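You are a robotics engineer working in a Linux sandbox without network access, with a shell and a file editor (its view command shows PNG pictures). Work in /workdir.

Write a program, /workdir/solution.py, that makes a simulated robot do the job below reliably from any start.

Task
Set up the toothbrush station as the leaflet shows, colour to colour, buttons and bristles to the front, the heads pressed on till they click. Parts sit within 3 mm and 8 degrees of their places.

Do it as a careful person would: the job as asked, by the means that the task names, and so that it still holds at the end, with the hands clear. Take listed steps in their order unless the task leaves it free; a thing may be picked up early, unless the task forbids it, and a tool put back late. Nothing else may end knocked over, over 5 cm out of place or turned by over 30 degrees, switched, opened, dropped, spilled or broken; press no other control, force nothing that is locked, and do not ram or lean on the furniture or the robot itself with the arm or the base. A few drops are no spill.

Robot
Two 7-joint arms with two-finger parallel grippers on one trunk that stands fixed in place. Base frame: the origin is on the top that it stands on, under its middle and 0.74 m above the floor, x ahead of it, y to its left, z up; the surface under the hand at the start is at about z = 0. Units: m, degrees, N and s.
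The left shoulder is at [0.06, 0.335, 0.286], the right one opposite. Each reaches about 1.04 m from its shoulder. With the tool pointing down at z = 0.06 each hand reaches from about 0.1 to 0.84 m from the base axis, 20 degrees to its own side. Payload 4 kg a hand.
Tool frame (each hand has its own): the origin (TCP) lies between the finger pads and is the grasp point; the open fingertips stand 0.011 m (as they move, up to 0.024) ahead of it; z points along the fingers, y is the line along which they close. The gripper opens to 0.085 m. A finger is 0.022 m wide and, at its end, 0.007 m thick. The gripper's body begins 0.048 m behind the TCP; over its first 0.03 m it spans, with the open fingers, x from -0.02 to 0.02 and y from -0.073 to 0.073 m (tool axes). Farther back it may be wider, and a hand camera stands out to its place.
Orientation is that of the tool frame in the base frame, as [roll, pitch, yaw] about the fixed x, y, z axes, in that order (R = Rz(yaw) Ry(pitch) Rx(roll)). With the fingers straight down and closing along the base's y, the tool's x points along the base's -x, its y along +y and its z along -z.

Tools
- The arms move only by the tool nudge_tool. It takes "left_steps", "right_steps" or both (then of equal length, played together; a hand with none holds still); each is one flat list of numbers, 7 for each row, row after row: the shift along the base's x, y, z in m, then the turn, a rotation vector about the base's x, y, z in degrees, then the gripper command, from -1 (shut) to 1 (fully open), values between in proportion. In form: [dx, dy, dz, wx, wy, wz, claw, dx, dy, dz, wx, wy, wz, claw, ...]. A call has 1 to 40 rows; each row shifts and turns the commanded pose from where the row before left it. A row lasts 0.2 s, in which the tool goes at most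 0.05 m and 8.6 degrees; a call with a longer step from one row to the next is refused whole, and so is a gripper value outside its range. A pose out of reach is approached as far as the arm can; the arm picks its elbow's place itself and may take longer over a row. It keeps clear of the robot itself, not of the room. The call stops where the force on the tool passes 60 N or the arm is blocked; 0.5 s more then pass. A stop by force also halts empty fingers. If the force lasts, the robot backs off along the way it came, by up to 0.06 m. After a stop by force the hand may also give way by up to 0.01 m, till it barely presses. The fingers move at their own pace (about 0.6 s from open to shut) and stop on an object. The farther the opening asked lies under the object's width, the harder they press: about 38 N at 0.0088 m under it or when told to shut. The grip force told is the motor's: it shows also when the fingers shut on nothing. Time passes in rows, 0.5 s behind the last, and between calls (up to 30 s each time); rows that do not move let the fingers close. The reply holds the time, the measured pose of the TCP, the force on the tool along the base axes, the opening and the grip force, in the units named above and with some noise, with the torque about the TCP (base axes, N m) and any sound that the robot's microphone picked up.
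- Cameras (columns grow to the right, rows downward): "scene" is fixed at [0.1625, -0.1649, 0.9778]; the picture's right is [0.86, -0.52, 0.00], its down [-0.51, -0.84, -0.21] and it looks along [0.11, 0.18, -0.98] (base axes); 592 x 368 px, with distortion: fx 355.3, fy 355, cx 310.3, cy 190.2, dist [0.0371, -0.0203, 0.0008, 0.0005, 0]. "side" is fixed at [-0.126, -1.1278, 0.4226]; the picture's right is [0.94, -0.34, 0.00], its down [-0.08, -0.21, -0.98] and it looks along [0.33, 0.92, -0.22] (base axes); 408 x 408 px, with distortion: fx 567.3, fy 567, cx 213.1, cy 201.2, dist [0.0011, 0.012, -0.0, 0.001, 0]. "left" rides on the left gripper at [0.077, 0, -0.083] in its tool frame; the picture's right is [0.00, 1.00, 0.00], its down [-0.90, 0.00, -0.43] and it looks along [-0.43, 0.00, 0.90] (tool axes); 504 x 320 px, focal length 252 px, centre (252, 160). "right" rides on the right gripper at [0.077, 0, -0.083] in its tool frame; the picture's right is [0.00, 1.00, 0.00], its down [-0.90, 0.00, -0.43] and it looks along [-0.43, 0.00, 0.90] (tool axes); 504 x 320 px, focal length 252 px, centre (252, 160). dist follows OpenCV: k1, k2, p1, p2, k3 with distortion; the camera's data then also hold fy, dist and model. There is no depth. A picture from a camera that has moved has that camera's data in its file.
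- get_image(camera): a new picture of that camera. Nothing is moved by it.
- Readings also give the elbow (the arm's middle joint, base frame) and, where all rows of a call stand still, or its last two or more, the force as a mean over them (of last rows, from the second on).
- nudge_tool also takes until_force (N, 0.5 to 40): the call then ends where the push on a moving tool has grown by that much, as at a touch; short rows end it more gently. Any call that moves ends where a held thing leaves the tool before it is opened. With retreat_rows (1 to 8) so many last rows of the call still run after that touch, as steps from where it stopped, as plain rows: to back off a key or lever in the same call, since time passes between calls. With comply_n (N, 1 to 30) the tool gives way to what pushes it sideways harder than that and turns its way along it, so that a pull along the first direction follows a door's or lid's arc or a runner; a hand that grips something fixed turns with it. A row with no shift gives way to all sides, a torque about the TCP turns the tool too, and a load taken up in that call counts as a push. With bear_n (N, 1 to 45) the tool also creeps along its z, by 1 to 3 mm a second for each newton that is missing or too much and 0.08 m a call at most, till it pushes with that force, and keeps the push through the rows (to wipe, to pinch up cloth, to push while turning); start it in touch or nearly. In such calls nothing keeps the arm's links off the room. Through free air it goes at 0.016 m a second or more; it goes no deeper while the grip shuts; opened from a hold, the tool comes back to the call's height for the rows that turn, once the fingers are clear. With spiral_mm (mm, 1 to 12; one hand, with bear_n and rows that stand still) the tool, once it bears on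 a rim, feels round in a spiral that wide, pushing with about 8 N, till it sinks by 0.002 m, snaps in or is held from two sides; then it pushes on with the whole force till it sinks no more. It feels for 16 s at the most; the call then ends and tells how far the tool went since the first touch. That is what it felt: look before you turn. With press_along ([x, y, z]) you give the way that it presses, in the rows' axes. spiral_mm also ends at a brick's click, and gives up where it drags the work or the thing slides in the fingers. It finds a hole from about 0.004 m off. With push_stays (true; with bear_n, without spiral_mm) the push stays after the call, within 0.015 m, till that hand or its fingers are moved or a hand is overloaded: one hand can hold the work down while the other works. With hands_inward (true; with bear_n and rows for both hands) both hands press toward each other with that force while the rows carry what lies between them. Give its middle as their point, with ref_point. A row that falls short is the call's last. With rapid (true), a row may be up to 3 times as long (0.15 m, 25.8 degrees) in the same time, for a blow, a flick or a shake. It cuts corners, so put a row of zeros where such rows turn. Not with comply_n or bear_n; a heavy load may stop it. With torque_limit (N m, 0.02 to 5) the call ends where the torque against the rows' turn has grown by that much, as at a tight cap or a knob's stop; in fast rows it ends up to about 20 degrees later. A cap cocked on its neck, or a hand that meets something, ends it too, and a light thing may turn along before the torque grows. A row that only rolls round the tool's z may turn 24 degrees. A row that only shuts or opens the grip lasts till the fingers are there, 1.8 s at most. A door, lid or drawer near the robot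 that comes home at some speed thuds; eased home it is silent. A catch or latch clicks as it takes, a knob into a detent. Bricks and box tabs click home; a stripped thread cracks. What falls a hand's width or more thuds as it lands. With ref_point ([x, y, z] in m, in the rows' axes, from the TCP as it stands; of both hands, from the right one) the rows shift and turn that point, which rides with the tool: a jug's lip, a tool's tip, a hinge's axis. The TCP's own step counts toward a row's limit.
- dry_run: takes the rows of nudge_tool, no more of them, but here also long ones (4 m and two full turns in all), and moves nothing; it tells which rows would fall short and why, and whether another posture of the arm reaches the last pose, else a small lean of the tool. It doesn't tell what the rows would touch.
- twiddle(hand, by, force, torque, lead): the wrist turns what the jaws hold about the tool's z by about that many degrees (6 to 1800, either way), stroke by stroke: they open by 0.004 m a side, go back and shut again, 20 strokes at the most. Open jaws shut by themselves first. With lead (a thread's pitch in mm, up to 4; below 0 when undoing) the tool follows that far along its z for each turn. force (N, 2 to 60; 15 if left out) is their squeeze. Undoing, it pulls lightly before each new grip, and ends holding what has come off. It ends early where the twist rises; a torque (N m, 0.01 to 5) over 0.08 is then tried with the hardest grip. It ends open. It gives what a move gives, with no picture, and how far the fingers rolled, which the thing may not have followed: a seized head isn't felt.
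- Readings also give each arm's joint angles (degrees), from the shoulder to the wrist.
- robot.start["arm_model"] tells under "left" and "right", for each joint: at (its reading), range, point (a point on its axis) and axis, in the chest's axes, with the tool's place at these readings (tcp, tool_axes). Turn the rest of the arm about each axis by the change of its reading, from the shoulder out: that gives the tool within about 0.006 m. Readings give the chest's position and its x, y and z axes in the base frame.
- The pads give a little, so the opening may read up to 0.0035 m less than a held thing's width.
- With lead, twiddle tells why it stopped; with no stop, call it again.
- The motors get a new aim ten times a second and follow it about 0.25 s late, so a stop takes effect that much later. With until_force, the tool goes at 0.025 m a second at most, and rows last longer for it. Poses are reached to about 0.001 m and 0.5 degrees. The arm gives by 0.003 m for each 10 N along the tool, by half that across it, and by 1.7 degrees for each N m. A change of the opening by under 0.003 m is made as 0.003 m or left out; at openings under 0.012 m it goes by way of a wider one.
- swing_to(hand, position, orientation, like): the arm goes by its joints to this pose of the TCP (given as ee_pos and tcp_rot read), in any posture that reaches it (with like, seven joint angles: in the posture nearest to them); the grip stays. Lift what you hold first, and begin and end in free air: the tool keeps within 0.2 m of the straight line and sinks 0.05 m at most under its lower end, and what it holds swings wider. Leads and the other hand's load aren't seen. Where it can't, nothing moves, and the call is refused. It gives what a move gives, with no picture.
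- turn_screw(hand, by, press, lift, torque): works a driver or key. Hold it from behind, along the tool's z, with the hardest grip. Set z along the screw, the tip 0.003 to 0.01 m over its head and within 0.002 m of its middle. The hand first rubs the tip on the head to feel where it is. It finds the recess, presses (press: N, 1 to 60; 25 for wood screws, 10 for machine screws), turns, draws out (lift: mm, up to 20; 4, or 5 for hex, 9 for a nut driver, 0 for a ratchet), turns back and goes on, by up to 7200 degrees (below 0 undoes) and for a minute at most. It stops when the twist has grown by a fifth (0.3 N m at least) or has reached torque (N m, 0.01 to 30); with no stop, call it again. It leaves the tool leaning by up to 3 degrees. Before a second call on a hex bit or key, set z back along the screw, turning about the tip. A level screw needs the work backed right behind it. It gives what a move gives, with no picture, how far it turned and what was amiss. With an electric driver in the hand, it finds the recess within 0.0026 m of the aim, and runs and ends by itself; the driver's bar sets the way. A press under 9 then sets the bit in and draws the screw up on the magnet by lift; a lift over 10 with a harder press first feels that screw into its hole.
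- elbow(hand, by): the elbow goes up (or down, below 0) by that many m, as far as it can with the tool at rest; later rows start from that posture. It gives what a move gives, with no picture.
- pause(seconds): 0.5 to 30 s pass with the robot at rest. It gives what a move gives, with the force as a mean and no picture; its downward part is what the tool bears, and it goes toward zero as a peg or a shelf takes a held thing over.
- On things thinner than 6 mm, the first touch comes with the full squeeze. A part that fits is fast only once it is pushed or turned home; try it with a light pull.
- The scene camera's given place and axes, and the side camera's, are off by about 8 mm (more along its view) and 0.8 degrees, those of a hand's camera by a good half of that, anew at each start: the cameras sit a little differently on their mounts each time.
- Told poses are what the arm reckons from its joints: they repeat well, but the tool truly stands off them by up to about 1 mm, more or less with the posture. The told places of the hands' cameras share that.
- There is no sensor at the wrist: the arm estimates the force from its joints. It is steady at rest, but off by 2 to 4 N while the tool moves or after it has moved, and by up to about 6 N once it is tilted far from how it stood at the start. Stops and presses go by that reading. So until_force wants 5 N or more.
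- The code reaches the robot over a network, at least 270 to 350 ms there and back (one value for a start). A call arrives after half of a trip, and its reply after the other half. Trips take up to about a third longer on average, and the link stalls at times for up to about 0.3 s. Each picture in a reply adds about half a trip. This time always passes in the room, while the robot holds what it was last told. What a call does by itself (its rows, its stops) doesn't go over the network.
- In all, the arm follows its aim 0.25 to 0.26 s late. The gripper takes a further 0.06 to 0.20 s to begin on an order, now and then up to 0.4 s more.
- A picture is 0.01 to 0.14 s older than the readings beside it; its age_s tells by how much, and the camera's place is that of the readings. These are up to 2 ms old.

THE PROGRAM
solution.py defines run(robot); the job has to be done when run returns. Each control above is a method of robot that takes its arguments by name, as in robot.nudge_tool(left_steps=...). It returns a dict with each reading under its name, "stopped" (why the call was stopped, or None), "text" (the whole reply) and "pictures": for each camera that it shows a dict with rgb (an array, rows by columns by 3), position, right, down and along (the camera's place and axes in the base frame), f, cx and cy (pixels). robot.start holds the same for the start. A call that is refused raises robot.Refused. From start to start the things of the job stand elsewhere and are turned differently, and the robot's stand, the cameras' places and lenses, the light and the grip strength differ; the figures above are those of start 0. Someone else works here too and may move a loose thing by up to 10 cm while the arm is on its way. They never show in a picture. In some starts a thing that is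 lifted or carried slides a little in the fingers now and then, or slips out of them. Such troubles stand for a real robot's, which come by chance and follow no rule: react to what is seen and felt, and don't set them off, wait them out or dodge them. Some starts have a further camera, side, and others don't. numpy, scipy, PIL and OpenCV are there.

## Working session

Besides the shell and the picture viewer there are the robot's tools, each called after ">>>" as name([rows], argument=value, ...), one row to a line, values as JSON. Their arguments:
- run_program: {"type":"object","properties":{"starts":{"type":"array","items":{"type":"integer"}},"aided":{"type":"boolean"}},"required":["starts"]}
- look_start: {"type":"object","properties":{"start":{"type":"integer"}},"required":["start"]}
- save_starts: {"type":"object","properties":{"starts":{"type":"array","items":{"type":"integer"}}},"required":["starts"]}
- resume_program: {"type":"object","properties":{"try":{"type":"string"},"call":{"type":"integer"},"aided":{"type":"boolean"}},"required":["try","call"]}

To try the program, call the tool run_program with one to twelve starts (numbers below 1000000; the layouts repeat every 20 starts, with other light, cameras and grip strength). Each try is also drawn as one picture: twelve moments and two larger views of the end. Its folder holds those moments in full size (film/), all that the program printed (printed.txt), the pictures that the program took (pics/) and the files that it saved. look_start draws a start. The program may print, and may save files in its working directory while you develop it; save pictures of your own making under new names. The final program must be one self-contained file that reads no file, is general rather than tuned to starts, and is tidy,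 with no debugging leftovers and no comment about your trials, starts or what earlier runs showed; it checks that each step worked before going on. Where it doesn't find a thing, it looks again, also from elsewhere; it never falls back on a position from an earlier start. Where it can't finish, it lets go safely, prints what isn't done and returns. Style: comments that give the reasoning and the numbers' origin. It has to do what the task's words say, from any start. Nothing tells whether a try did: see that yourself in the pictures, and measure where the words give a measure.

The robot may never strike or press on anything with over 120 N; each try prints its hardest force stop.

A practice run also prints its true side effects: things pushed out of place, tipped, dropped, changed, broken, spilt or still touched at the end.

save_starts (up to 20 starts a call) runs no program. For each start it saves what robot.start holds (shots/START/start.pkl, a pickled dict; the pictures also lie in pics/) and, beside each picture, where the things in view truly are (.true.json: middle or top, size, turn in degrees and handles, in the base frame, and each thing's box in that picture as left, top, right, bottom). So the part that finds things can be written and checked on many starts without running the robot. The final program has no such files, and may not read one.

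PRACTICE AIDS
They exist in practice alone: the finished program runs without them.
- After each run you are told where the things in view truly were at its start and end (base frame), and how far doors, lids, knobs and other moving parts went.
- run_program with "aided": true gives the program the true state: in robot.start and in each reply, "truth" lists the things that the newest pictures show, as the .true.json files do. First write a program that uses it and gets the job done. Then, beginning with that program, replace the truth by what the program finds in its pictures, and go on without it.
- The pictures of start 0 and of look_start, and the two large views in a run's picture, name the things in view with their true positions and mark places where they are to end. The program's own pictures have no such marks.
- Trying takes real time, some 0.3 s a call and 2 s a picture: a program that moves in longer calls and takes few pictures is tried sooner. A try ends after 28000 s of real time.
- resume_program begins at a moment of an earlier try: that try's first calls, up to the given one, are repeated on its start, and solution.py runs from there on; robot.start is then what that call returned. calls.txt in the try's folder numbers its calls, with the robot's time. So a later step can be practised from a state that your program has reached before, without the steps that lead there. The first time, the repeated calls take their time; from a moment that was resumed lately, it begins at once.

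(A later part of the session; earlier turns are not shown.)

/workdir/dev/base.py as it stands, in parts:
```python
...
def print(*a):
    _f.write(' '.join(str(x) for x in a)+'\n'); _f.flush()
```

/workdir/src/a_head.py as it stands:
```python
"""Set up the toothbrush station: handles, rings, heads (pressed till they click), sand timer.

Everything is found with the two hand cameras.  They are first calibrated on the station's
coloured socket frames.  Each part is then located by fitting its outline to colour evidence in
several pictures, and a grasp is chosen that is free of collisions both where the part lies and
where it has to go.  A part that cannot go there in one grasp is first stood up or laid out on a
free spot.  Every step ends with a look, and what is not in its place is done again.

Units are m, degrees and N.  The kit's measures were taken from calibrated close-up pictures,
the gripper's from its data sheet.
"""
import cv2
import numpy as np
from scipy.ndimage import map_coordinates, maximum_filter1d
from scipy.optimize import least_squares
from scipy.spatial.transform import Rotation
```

```bash
cd /workdir; cat dev/off.py dev/t5.py dev/t1.py dev/ik.py; cat dev/p1.py; head -c 3500 dev/tr.txt
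```

```text
import sys,pickle,glob,time,os
exec(''.join(open(f).read() for f in sorted(glob.glob('/workdir/src/[a-z]_*.py'))))
np.set_printoptions(suppress=True,linewidth=220,precision=2)
class FH:
    def __init__(s,n): s.name=n; s.mount=np.zeros(6); s.white=np.array([225.,215,198])
def loadset(f,cal=True):
    D=pickle.load(open(f,'rb')); H={n:FH(n) for n in('left','right')}; V=[]
    for d in D['views']:
        h=H[d['hand']]; h.pose=d['pose']; h.opening=d['opening']; v=View(h,d['pic']); v.tag=d['tag']; V.append(v)
    if cal:
        c=pickle.load(open(f[:-8]+'cal.pkl','rb'))
        for n in H: H[n].mount,H[n].white,H[n].station=c[n]
    return D,H,V
exec(open('/workdir/dev/off.py').read())
TN={'handle':lambda p:p.name.replace(' ',' brush '),'ring':lambda p:p.name.replace(' ',' brush ')}
def truth_of(p,pose,T):
    n='sonic brush head' if 'head' in p.name else 'sand timer' if 'timer' in p.name else p.name.replace(' ',' brush ')
    t=min([t for t in T if t['name']==n],key=lambda t:np.linalg.norm(np.array(t['centre'])-pose[:3,3]))
    return t
def desc(p,pose,F,T,off):
    if pose is None: return 'NONE'
    t=truth_of(p,pose,T); c=pose[:3,3]-off+(pose[:3,0]*-.0035 if 'head' in p.name else 0); r=F.rate(pose[None],.002)
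    return f"{np.round((c-t['centre'])*1e3,1)} t{angle_between(pose[:3,2],UP):.0f}/{t['tilt']}"+('' if p.round else f" y{np.degrees(np.arctan2(pose[1,0],pose[0,0])):.0f}")+f" c{r[1][0]:.2f} v{r[2][0]:.1f}"
if __name__=='__main__':
  for f in sorted(glob.glob('/workdir/runs/011_*/data.pkl'))[int(sys.argv[1])::2]:
    D,H,V=loadset(f); S=np.array([t for t in D['truth'] if 'station' in t['name']][0]['centre'])
    sc=Scene(); sc.set_station((H['left'].station+H['right'].station)/2); off=np.r_[sc.station[:2]-S[:2],0]; print(f)
    for p in sc.parts:
        t0=time.time(); F=Finder(sc,p,[V[i] for i in(0,1,3,6,7,9)]); p.pose=F.search(); s=desc(p,p.pose,F,D['truth'],off)+f' {time.time()-t0:.1f}s'
        if p.pose is not None:
            t=truth_of(p,p.pose,D['truth']); vs=[v for v in V if v.tag==t['name']]
            if vs and ('head' not in p.name or abs(t['centre'][1]-S[1]+.225)<.02):
                F=Finder(sc,p,vs); s+=' || '+desc(p,F.follow(p.pose),F,D['truth'],np.r_[vs[0].hand.station[:2]-S[:2],0])
        print('  ',p.name[:8],s,flush=True)
exec(open('/workdir/dev/off.py').read())
for f in sorted(glob.glob('/workdir/runs/011_*/data.pkl')):
    D,H,V=loadset(f,False); S=np.array([t for t in D['truth'] if 'station' in t['name']][0]['centre']); out={}
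    for n,h in H.items():
        t0=time.time(); vs=[v for v in V if v.hand is h][:6]
        m,g=match_station(vs[1],np.array([.33,0,0]),.24,.004,range(-30,31,6))
        h.white=station_white(vs[1],g); t1=time.time()
        ms=[match_station(v,g,.02,.001,(-4,-2,0,2,4)) for v in vs]
        use=[i for i in range(6) if ms[i][0]>.35]
        st,cnt=fit_station([vs[i] for i in use],[ms[i][1] for i in use],True)
        out[n]=(h.mount,h.white,st)
        print(f[18:26],n[0],round(m,2),np.array([x[0] for x in ms]),'err',(st[:2]-S[:2])*1e3,round(st[2],2),cnt,'mount',h.mount*1e3,round(t1-t0,1),round(time.time()-t1,1))
    pickle.dump(out,open(f[:-8]+'cal.pkl','wb'))
import sys,pickle,re; sys.path.insert(0,'/workdir')
exec(open('/workdir/src/a_head.py').read()+open('/workdir/src/b_hand.py').read())
np.set_printoptions(suppress=True,precision=1,linewidth=200)
st=pickle.load(open('/workdir/shots/8/start.pkl','rb'))
def fk(m,q):
    T=np.eye(4); P=[];A=[]
    for p,a,d in zip(np.array(m['point']),np.array(m['axis']),q-np.array(m['at'])):
        a=a/np.linalg.norm(a); P.append(carry(T,p[None])[0]); A.append(T[:3,:3]@a); R=turn(a*d); T=T@frame(p-R@p,R)
    T=T@frame(m['tcp'],np.array(m['tool_axes']).T); T[2,3]+=.2857; P=np.array(P)+[0,0,.2857]; A=np.array(A)
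    return T,np.r_[np.cross(A,T[:3,3]-P).T,A.T],P
def track(m,q,path,W):
    for G in path:
        for _ in range(3):
            T,J,_=fk(m,q); e=np.r_[G[:3,3]-T[:3,3],Rotation.from_matrix(G[:3,:3]@T[:3,:3].T).as_rotvec()]
            q=q+np.degrees(W*(np.linalg.pinv(J*W)@e))
    return q
d=pickle.load(open('/workdir/runs/011_start8/data.pkl','rb'))['views']; L=open('/workdir/runs/011_start8/log.txt').read().strip().split('\n')
Q=[np.array(eval(l[l.rindex('['):])) for l in L]
for i in (1,2,3,4,5,7,8,9,10,11):
    n=d[i]['hand']; h=Hand(type('R',(),dict(start=st))(),n); m=st['arm_model'][n]
    q=track(m,Q[i-1],h.between(d[i-1]['pose'],d[i]['pose'],.02,4),np.ones(7)); print(n,Q[i],q-Q[i])
import pickle
class View:
    def __init__(s,hand,pic):
        s.d=dict(pic=pic,hand=hand.name,pose=hand.pose.copy(),opening=hand.opening)
def run(robot):
    log=open('log.txt','w'); T={}
    L,R=Hand(robot,'left'),Hand(robot,'right'); out=[]
    def note(r):
        for t in r.get('truth',[]): T[(t['name'],round(t['centre'][1],2) if 'head' in t['name'] else 0)]=t
    note(robot.start)
    def shot(h,p,tag,via=None):
        ok=h.can_follow([p]); h.move(*([via] if via is not None else []),p); v=h.picture(); v.d['tag']=tag; out.append(v.d)
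        print(tag,h.name,ok,round(h.miss(p),4),h.stopped,h.elbow,robot.pause(seconds=.5)[h.name+'_joint angles'],file=log)
    for h in (L,R):
        p=h.aim.copy(); p[2,3]=max(p[2,3],.34); h.move(p); h.straighten(h.park)
    S=np.array([t for t in T.values() if 'station' in t['name']][0]['centre'])+[0,0,.012]
    for h in (L,R):
        s=h.side
        for y in (.3,.08): shot(h,looking_at(np.array([.25,s*y,0]),.43,0,(0,25)),'survey')
        for dy,d,yaw,lean in ((.07,.27,12,(0,10)),(-.08,.30,25,(0,0)),(0,.29,110,(0,0)),(0,.29,200,(0,0))):
            shot(h,looking_at(S+[0,s*dy,0],d,s*yaw,lean),'cal')
        h.move(raised(h.aim,.08),h.park)
    for t in T.values():
        if not any(k in t['name'] for k in('ring','timer','pink brush h','head')): continue
        c=np.array(t['centre']); h=L if c[1]>0 else R
        if 'head' in t['name'] and abs(c[1]-S[1]+.225)>.02: continue
        top=c+[0,0,.04 if 'handle' in t['name'] else 0]
        for dy in(-.06,.06):
            for lean in (0,15,30,45):
                p=looking_at(top+[0,dy,0],.21,0,(0,lean))
                if h.spans(p): break
            hi=p.copy(); hi[2,3]=.3
            shot(h,p,t['name'],hi if dy<0 else None)
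        hi=h.aim.copy(); hi[2,3]=.3; h.move(hi,h.park)
    pickle.dump(dict(views=out,truth=list(T.values())),open('data.pkl','wb'))
--- 0
   blue brush handle [0.37, 0.09, 0.084] [0.027, 0.023, 0.15] -90.0 0 
   blue brush ring [0.153, 0.085, 0.005] [0.019, 0.019, 0.009] -23.0 180 
   green work board [0.31, -0.07, 0.012] [0.66, 0.28, 0.023] -90.0 0 
   orange brush handle [0.37, 0.22, 0.084] [0.027, 0.023, 0.15] -90.0 0 
   orange brush ring [0.194, -0.071, 0.014] [0.019, 0.019, 0.009] -56.0 0 
   pink brush handle [0.37, 0.155, 0.084] [0.027, 0.023, 0.15] -90.0 0 
   pink brush ring [0.201, -0.131, 0.014] [0.019, 0.019, 0.009] 56.0 0 
   sand timer [0.247, -0.215, 0.047] [0.024, 0.024, 0.076] 74.0 0 
   sonic brush head [0.362, -0.355, 0.044] [0.014, 0.02, 0.07] -90.0 0 
   sonic brush head [0.362, -0.295, 0.044] [0.014, 0.02, 0.07] -90.0 0 
   sonic brush head [0.362, -0.235, 0.044] [0.014, 0.02, 0.07] -90.0 0 
   toothbrush leaflet [0.58, 0.029, 0.133] [0.42, 0.193, 0.265] -87.0 0 
   toothbrush station [0.3, -0.07, 0.021] [0.216, 0.09, 0.024] -90.0 0 
--- 1
   blue brush handle [0.42, 0.19, 0.084] [0.027, 0.023, 0.15] -90.0 0 
   blue brush ring [0.201, 0.287, 0.005] [0.019, 0.019, 0.009] -110.0 0 
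   green work board [0.36, 0.03, 0.012] [0.66, 0.28, 0.023] -90.0 0 
   orange brush handle [0.42, 0.32, 0.084] [0.027, 0.023, 0.15] -90.0 0 
   orange brush ring [0.242, 0.192, 0.014] [0.019, 0.019, 0.009] 153.0 0 
   pink brush handle [0.42, 0.255, 0.084] [0.027, 0.023, 0.15] -90.0 0 
   pink brush ring [0.199, 0.186, 0.005] [0.019, 0.019, 0.009] 22.0 0 
   sand timer [0.243, -0.257, 0.047] [0.024, 0.024, 0.076] -36.0 0 
   sonic brush head [0.412, -0.255, 0.044] [0.014, 0.02, 0.07] -90.0 0 
   sonic brush head [0.412, -0.195, 0.044] [0.014, 0.02, 0.07] -90.0 0 
   sonic brush head [0.412, -0.135, 0.044] [0.014, 0.02, 0.07] -90.0 0 
   toothbrush leaflet [0.631, 0.096, 0.133] [0.42, 0.193, 0.265] -86.0 0 
   toothbrush station [0.35, 0.03, 0.021] [0.216, 0.09, 0.024] -90.0 0 
--- 2
   blue brush handle [0.37, 0.19, 0.084] [0.027, 0.023, 0.15] -90.0 0 
   blue brush ring [0.147, 0.225, 0.005] [0.019, 0.019, 0.009] 173.0 0 
   green work board [0.31, 0.03, 0.012] [0.66, 0.28, 0.023] -90.0 0 
   orange brush handle [0.37, 0.32, 0.084] [0.027, 0.023, 0.15] -90.0 0 
   orange brush ring [0.147, 0.15, 0.005] [0.019, 0.019, 0.009] -23.0 0 
   pink brush handle [0.37, 0.255, 0.084] [0.027, 0.023, 0.15] -90.0 0 
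   pink brush ring [0.222, 0.084, 0.014] [0.019, 0.019, 0.009] 47.0 0 
   sand timer [0.126, -0.131, 0.012] [0.024, 0.024, 0.076] 89.0 90 
   sonic brush head [0.362, -0.255, 0.044] [0.014, 0.02, 0.07] -90.0 0 
   sonic brush head [0.362, -0.195, 0.044] [0.014, 0.02, 0.07] -90.0 0 
   sonic brush head [0.362, -0.135, 0.044] [0.014, 0.02, 0.07] -90.0 0 
   toothbrush leaflet [0.576, 0.059, 0.133] [0.42, 0.193, 0.265] -88.0 0 
   toothbrush station [0.3, 0.03, 0.021] [0.216, 0.09, 0.024] -90.0 0 
--- 3
   blue brush handle [0.32, 0.19, 0.084] [0.027, 0.023, 0.15] -90.0 0 
   blue brush ring [0.098, 0.399, 0.005] [0.019, 0.019, 0.009] -4.0 0 
   green work board [0.26, 0.03, 0.012] [0.66, 0.28, 0.023] -90.0 0 
   orange brush handle [0.32, 0.32, 0.084] [0.027, 0.023, 0.15] -90.0 0 
   orange brush ring [0.175, 0.118, 0.014] [0.019, 0.019, 0.009] 105.0 0 
   pink brush handle [0.32, 0.255, 0.084] [0.027, 0.023, 0.15] -90.0 0 
   pink brush ring [0.167, 0.289, 0.014] [0.019, 0.019, 0.009] 171.0 0 
   sand timer [0.181, -0.245, 0.047] [0.024, 0.024, 0.076] -173.0 0 
   sonic brush head [0.312, -0.255, 0.044] [0.014, 0.02, 0.07] -90.0 0 
   sonic brush head [0.312, -0.195,
```

View /workdir/start0/pics/000_scene.png

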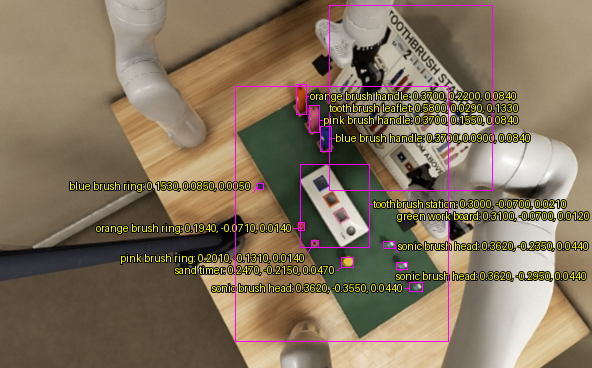

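View /workdir/start0/pics/000_side.png

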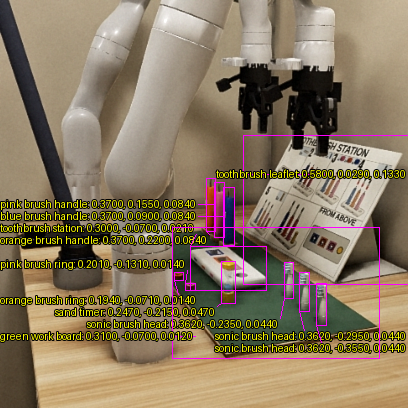

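```bash
cd /workdir; export OMP_NUM_THREADS=1; python3 - <<'E'
import re
L=open('dev/tr.txt').read().split('--- ')[1:]
for b in L:
    ls=b.strip().split('\n'); n=ls[0]; o=[]
    for l in ls[1:]:
        m=re.match(r'\s*(.*?) (\[.*?\]) (\[.*?\]) (\S+) (\S+)',l); c=eval(m[2])
        if 'ring' in m[1] or 'timer' in m[1] or 'station' in m[1]: o.append(f"{m[1][0]}({c[0]:.3f},{c[1]:.3f},{c[2]:.3f}|{m[5]})")
    print(n,' '.join(o))
E
(python3 dev/t5.py 0 > /tmp/t5a.txt &  python3 dev/t5.py 1 > /tmp/t5b.txt; wait); cat /tmp/t5a.txt /tmp/t5b.txt | cut -c1-130
```

```text
0 b(0.153,0.085,0.005|180) o(0.194,-0.071,0.014|0) p(0.201,-0.131,0.014|0) s(0.247,-0.215,0.047|0) t(0.300,-0.070,0.021|0)
1 b(0.201,0.287,0.005|0) o(0.242,0.192,0.014|0) p(0.199,0.186,0.005|0) s(0.243,-0.257,0.047|0) t(0.350,0.030,0.021|0)
2 b(0.147,0.225,0.005|0) o(0.147,0.150,0.005|0) p(0.222,0.084,0.014|0) s(0.126,-0.131,0.012|90) t(0.300,0.030,0.021|0)
3 b(0.098,0.399,0.005|0) o(0.175,0.118,0.014|0) p(0.167,0.289,0.014|0) s(0.181,-0.245,0.047|0) t(0.250,0.030,0.021|0)
4 b(0.216,0.118,0.014|0) o(0.234,0.169,0.014|0) p(0.165,0.420,0.005|0) s(0.202,-0.042,0.047|0) t(0.300,0.030,0.021|0)
5 b(0.199,0.121,0.014|0) o(0.208,-0.253,0.014|0) p(0.154,0.030,0.005|180) s(0.212,-0.367,0.047|0) t(0.300,-0.120,0.021|0)
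6 b(0.173,0.272,0.005|0) o(0.173,0.123,0.014|0) p(0.200,-0.023,0.014|0) s(0.132,-0.272,0.012|90) t(0.300,-0.120,0.021|0)
7 b(0.303,0.226,0.014|0) o(0.281,0.316,0.010|51) p(0.261,0.147,0.014|0) s(0.172,-0.194,0.012|90) t(0.350,-0.020,0.021|0)
8 b(0.195,0.284,0.014|0) o(0.187,0.032,0.014|0) p(0.211,0.151,0.014|0) s(0.122,-0.015,0.012|90) t(0.300,-0.020,0.021|0)
9 b(0.231,0.098,0.014|0) o(0.228,-0.067,0.014|0) p(0.198,0.201,0.005|0) s(0.273,-0.011,0.047|0) t(0.350,-0.070,0.021|0)
10 b(0.156,0.217,0.005|0) o(0.162,0.291,0.009|90) p(0.157,0.390,0.005|0) s(0.244,-0.301,0.012|90) t(0.300,0.080,0.021|0)
11 b(0.145,0.319,0.005|0) o(0.215,-0.076,0.014|0) p(0.160,0.086,0.005|0) s(0.124,-0.056,0.012|90) t(0.300,0.030,0.021|0)
12 b(0.235,0.161,0.014|0) o(0.284,0.159,0.014|0) p(0.235,0.021,0.014|0) s(0.241,-0.139,0.047|0) t(0.350,-0.020,0.021|0)
13 b(0.263,0.071,0.014|0) o(0.230,0.013,0.014|0) p(0.296,0.226,0.014|0) s(0.257,-0.105,0.047|0) t(0.350,-0.070,0.021|0)
14 b(0.246,0.049,0.014|0) o(0.201,-0.072,0.005|0) p(0.272,0.298,0.014|0) s(0.199,-0.274,0.038|0) t(0.350,-0.020,0.021|0)
15 b(0.216,0.347,0.005|0) o(0.236,0.237,0.014|0) p(0.221,0.277,0.014|0) s(0.248,0.004,0.047|0) t(0.350,-0.020,0.021|0)
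16 b(0.277,0.305,0.014|0) o(0.252,0.390,0.014|0) p(0.235,0.225,0.014|0) s(0.223,-0.083,0.047|0) t(0.350,0.080,0.021|0)
17 b(0.243,0.290,0.014|0) o(0.203,0.338,0.005|0) p(0.147,0.166,0.005|0) s(0.123,-0.068,0.012|90) t(0.300,-0.020,0.021|0)
18 b(0.198,-0.140,0.005|0) o(0.247,0.173,0.014|0) p(0.272,-0.028,0.014|0) s(0.271,-0.257,0.047|0) t(0.350,-0.120,0.021|0)
19 b(0.275,0.364,0.005|0) o(0.195,0.119,0.005|0) p(0.206,0.048,0.009|90) s(0.195,-0.142,0.038|0) t(0.350,-0.020,0.021|0)
/workdir/runs/011_start10/data.pkl
   pink han [-1.1 -0.3 -0.3] t0/0 y5 c0.66 v2.9 3.0s || [-0.8 -0.  -2. ] t0/0 y-1 c0.89 v1.6
   orange h [-0.2  0.3 -2. ] t0/0 y7 c0.77 v1.9 2.3s
   blue han [-0.3 -0.5 -2. ] t0/0 y-7 c0.74 v1.6 2.5s
   pink rin [-0.5  0.1 -1.1] t0/0 c0.96 v2.0 1.1s || [-0.3  0.5  0.2] t0/0 c1.00 v2.0
   orange r [ 0.6 -0.7  0.5] t82/90 c0.96 v3.6 1.2s || [-0.2  0.  -0. ] t88/90 c0.98 v2.0
   blue rin [-0.4  0.4  0.3] t0/0 c0.84 v5.0 1.5s || [-0.4  0.4  0.7] t9/0 c0.97 v2.0
   head 1 [-1.2 -0.5  0.9] t0/0 y-1 c0.78 v3.0 2.9s
   head 2 [-1.1 -0.3  2.5] t0/0 y2 c0.78 v2.6 3.2s
   head 3 [-1.6  0.3  2.8] t0/0 y-2 c0.80 v2.0 2.5s || [-0.2 -0.4  0.6] t1/0 y-2 c0.82 v2.0
   sand tim [-0.7  0.3  0.2] t91/90 c0.66 v3.1 1.6s || [-0.1  0.1  0.9] t87/90 c0.80 v2.0
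/workdir/runs/011_start19/data.pkl
   pink han [-0.3 -0.3 -2. ] t0/0 y-2 c0.93 v2.4 2.5s || [-0.3 -0.3 -2. ] t0/0 y-2 c0.95 v1.6
   orange h [ 0.2  0.1 -2.1] t0/0 y6 c0.90 v1.5 2.2s
   blue han [-1.2 -0.9  2.8] t5/0 y6 c0.94 v1.6 1.7s
   pink rin [-0.4 -0.8  0.2] t88/90 c0.93 v6.0 0.7s || [ 0.4 -0.7 -0.3] t88/90 c1.00 v2.0
   orange r [ 0.2  0.3 -0.7] t0/0 c0.92 v5.4 1.0s || [ 0.3  0.7 -1.5] t0/0 c1.00 v2.0
   blue rin [ 0.2  1.1 -2.4] t0/0 c0.78 v2.0 1.0s || [ 0.3  0.8 -0.1] t15/0 c1.00 v2.0
   head 1 [-0.4 -0.2  0.3] t0/0 y-2 c0.86 v2.9 2.2s
   head 2 [-0.1  0.  -0.2] t0/0 y-5 c0.80 v3.0 2.5s || [-0.3 -0.1  0.1] t0/0 y-0 c0.78 v2.0
   head 3 [ 0.  -0.1  0.1] t0/0 y-6 c0.86 v2.4 2.2s
   sand tim [0.  0.2 1.7] t0/0 c0.55 v4.5 1.5s || [ 0.7 -0.4 -0.4] t1/0 c0.69 v2.0
/workdir/runs/011_start3/data.pkl
   pink han [-0.4 -0.1 -2. ] t0/0 y-2 c0.85 v2.6 2.5s || [-0.2 -0.1 -2. ] t0/0 y-2 c0.97 v1.6
   orange h [-0.   0.4 -2. ] t0/0 y3 c0.81 v2.0 2.8s
   blue han [-0.6 -0.3 11.7] t0/0 y180 c0.83 v2.3 2.7s
   pink rin [-0.1  0.3 -1.5] t0/0 c0.97 v4.7 1.7s || [ 0.2  0.3 -1.4] t0/0 c1.00 v2.0
   orange r [ 0.2  0.1 -1.2] t0/0 c0.84 v5.2 1.5s || [ 0.2  0.3 -1.6] t5/0 c0.99 v2.0
   blue rin [-0.2  1.1 -1.7] t0/0 c0.90 v2.0 1.5s || NONE
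   head 1 [-0.1 -0.2  0.7] t0/0 y-3 c0.76 v4.0 2.3s || [ 0.3 -0.2 -0.9] t1/0 y-2 c0.84 v2.0
   head 2 [-0.4 -0.   1.3] t0/0 y1 c0.79 v3.2 2.1s
   head 3 [-0.4 -0.4 -0.3] t0/0 y-1 c0.79 v3.2 1.8s
   sand tim [-0.  -0.   0.7] t2/0 c0.64 v4.3 1.7s || [ 0.4 -0.2  0.2] t1/0 c0.74 v2.0
/workdir/runs/011_start7/data.pkl
   pink han [-0.5 -0.2 -2. ] t0/0 y0 c0.89 v2.1 2.3s || [-1.  -0.1 -2. ] t0/0 y-4 c0.92 v1.6
   orange h [-0.4  0.  -2.1] t0/0 y9 c0.85 v1.4 2.1s
   blue han [-1.9 -0.5  3.9] t5/0 y4 c0.80 v2.0 2.0s
   pink rin [-0.  -0.1 -0.3] t0/0 c0.90 v5.0 1.1s || [0.1 0.1 0.1] t10/0 c1.00 v2.0
   orange r [ 0.5 -0.9 -0. ] t52/51 c0.95 v3.2 1.1s || [-0.  -0.3  0.1] t45/51 c0.93 v2.0
   blue rin [-0.3  0.2 -0.3] t0/0 c0.94 v4.9 1.4s || [ 0.5  0.2 -0.5] t12/0 c1.00 v2.0
   head 1 [-0.5 -0.1  1.5] t0/0 y-5 c0.80 v3.0 2.6s
   head 2 [ 0.2 -0.2  0.8] t0/0 y-5 c0.76 v2.4 2.0s
   head 3 [-0.2 -0.2  1.4] t0/0 y-7 c0.80 v2.0 2.2s || [-0.6  0.1  0.3] t1/0 y-1 c0.82 v2.0
   sand tim [0.5 0.6 2. ] t87/90 c0.70 v3.3 1.5s || [ 0.3  0.6 -0.1] t90/90 c0.85 v2.0
/workdir/runs/011_start12/data.pkl
   pink han [-0.6 -0.6 -2. ] t0/0 y-2 c0.87 v2.4 2.4s || [-0.8 -0.3 -2. ] t0/0 y-2 c0.96 v1.6
   orange h [ 0.2 -0.7 -2. ] t0/0 y-1 c0.80 v1.3 2.6s
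   blue han [-4.1 -1.4  8. ] t5/0 y5 c0.84 v1.7 3.2s
   pink rin [ 0.7 -0.  -0.1] t16/0 c0.89 v6.0 1.6s || [-0.1  0.1 -0.7] t7/0 c1.00 v2.0
   orange r [0.4 0.1 0.5] t0/0 c0.86 v5.0 1.3s || [ 0.1  0.3 -0.9] t8/0 c1.00 v2.0
   blue rin [0.5 0.2 0.1] t0/0 c0.86 v5.0 1.1s || [-0.2  0.1 -0.2] t12/0 c1.00 v2.0
   head 1 [ 0.6 -1.5  2.4] t0/0 y-5 c0.71 v2.8 2.9s
   head 2 [ 1.4 -1.4 -1.7] t0/0 y-11 c0.78 v2.5 2.6s
   head 3 [ 1.8 -1.1 -1.9] t0/0 y-7 c0.78 v2.2 3.2s || [-1.4 -0.4  0.6] t1/0 y-3 c0.87 v2.0
   sand tim [ 0.  -1.5 -1.6] t0/0 c0.51 v4.9 1.3s || [-0.6  0.2 -0.4] t1/0 c0.81 v2.0
/workdir/runs/011_start26/data.pkl
   pink han [-0.6 -0.2 -2. ] t0/0 y-1 c0.91 v1.7 2.8s || [-0.6  0.  -2. ] t0/0 y-1 c0.96 v1.6
   orange h [-0.7 -0.3 -2. ] t0/0 y4 c0.86 v2.1 2.9s
   blue han [-0.4 -0.6 -2. ] t0/0 y-6 c0.82 v2.4 2.6s
   pink rin [-0.2  0.3  0.3] t0/0 c0.92 v6.0 1.5s || [ 0.3 -0.  -1.1] t8/0 c1.00 v2.0
   orange r [-0.9  0.  -1.1] t0/0 c0.83 v3.2 1.3s || [-0.1  0.  -1.2] t0/0 c1.00 v2.0
   blue rin [-1.  0.  0.] t0/0 c0.85 v3.0 1.4s || [-0.  -0.3  0.2] t11/0 c0.98 v2.0
   head 1 [-1.9  0.1  1.4] t0/0 y0 c0.83 v2.6 3.1s
   head 2 [ 0.4 -0.9 -0.2] t0/0 y-6 c0.76 v3.0 3.0s
   head 3 [-0.2 -0.2  1.4] t0/0 y-5 c0.77 v2.3 2.7s || [ 0.5 -0.4 -0.3] t0/0 y1 c0.79 v2.0
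   sand tim [-0.8  0.1  2.6] t86/90 c0.79 v3.8 2.3s || [ 0.1 -0.3 -0. ] t89/90 c0.88 v2.0
/workdir/runs/011_start31/data.pkl
   pink han [-2.  -0.7  1.2] t0/0 y0 c0.69 v2.5 3.4s || [-0.2 -0.  -2. ] t0/0 y-1 c0.94 v1.6
   orange h [-0.6 -0.8 -2. ] t0/0 y3 c0.71 v1.7 2.6s
   blue han [-0.4 -1.   1.9] t3/0 y0 c0.62 v2.1 2.2s
   pink rin [-0.   0.   1.1] t0/0 c0.90 v6.0 1.3s || [ 0.9  0.5 -0.8] t10/0 c1.00 v2.0
   orange r [-0.5  0.2  1.5] t15/0 c0.77 v6.0 1.2s || [-0.1 -0.2 -0.1] t12/0 c0.99 v2.0
   blue rin [ 1.2 -1.4  2.9] t50/0 c0.82 v3.0 0.9s || [ 0.8  0.6 -0.9] t0/0 c0.96 v2.0
   head 1 [-1.5 -0.3  2.7] t0/0 y-3 c0.76 v3.6 2.0s || [-0.3 -0.1 -0.1] t1/0 y-4 c0.81 v2.0
   head 2 [-1.2 -0.3  2.1] t0/0 y-3 c0.81 v2.2 2.1s
   head 3 [-1.8 -0.6  0.4] t0/0 y-8 c0.72 v2.9 2.8s
   sand tim [-0.5  0.   2.1] t87/90 c0.78 v5.5 2.3s || [ 1.4  0.2 -0.9] t89/90 c0.73 v2.0
/workdir/runs/011_start8/data.pkl
   pink han [ 0.3 -0.4 -2. ] t0/0 y1 c0.87 v2.6 2.5s || [-1.2 -0.5 -2. ] t0/0 y-2 c0.90 v1.6
   orange h [ 1.2  0.2 -2. ] t0/0 y4 c0.88 v1.5 2.3s
   blue han [-2.3 -0.8  6. ] t3/0 y9 c0.85 v1.6 1.7s
   pink rin [ 0.2  0.3 -1. ] t0/0 c0.88 v5.0 1.0s || [-0.3 -0.  -0.4] t0/0 c1.00 v2.0
   orange r [ 0.1  0.1 -1.2] t0/0 c0.85 v6.0 1.0s || [-0.3 -0.1 -1.1] t6/0 c1.00 v2.0
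   blue rin [-0.2  1.1 -2.1] t0/0 c0.97 v3.0 1.0s || [-0.4 -0.2 -0.2] t5/0 c1.00 v2.0
   head 1 [-0.9  0.5  0.2] t0/0 y-18 c0.69 v3.4 2.3s
   head 2 [ 0.1 -0.4 -2. ] t0/0 y-5 c0.66 v2.8 1.9s
   head 3 [ 0.4 -0.  -1.3] t0/0 y-7 c0.62 v2.7 2.0s || [-0.9  0.1 -0.3] t0/0 y-1 c0.83 v2.0
   sand tim [-0.4  0.  -0.2] t89/90 c0.83 v5.7 1.5s || NONE
```

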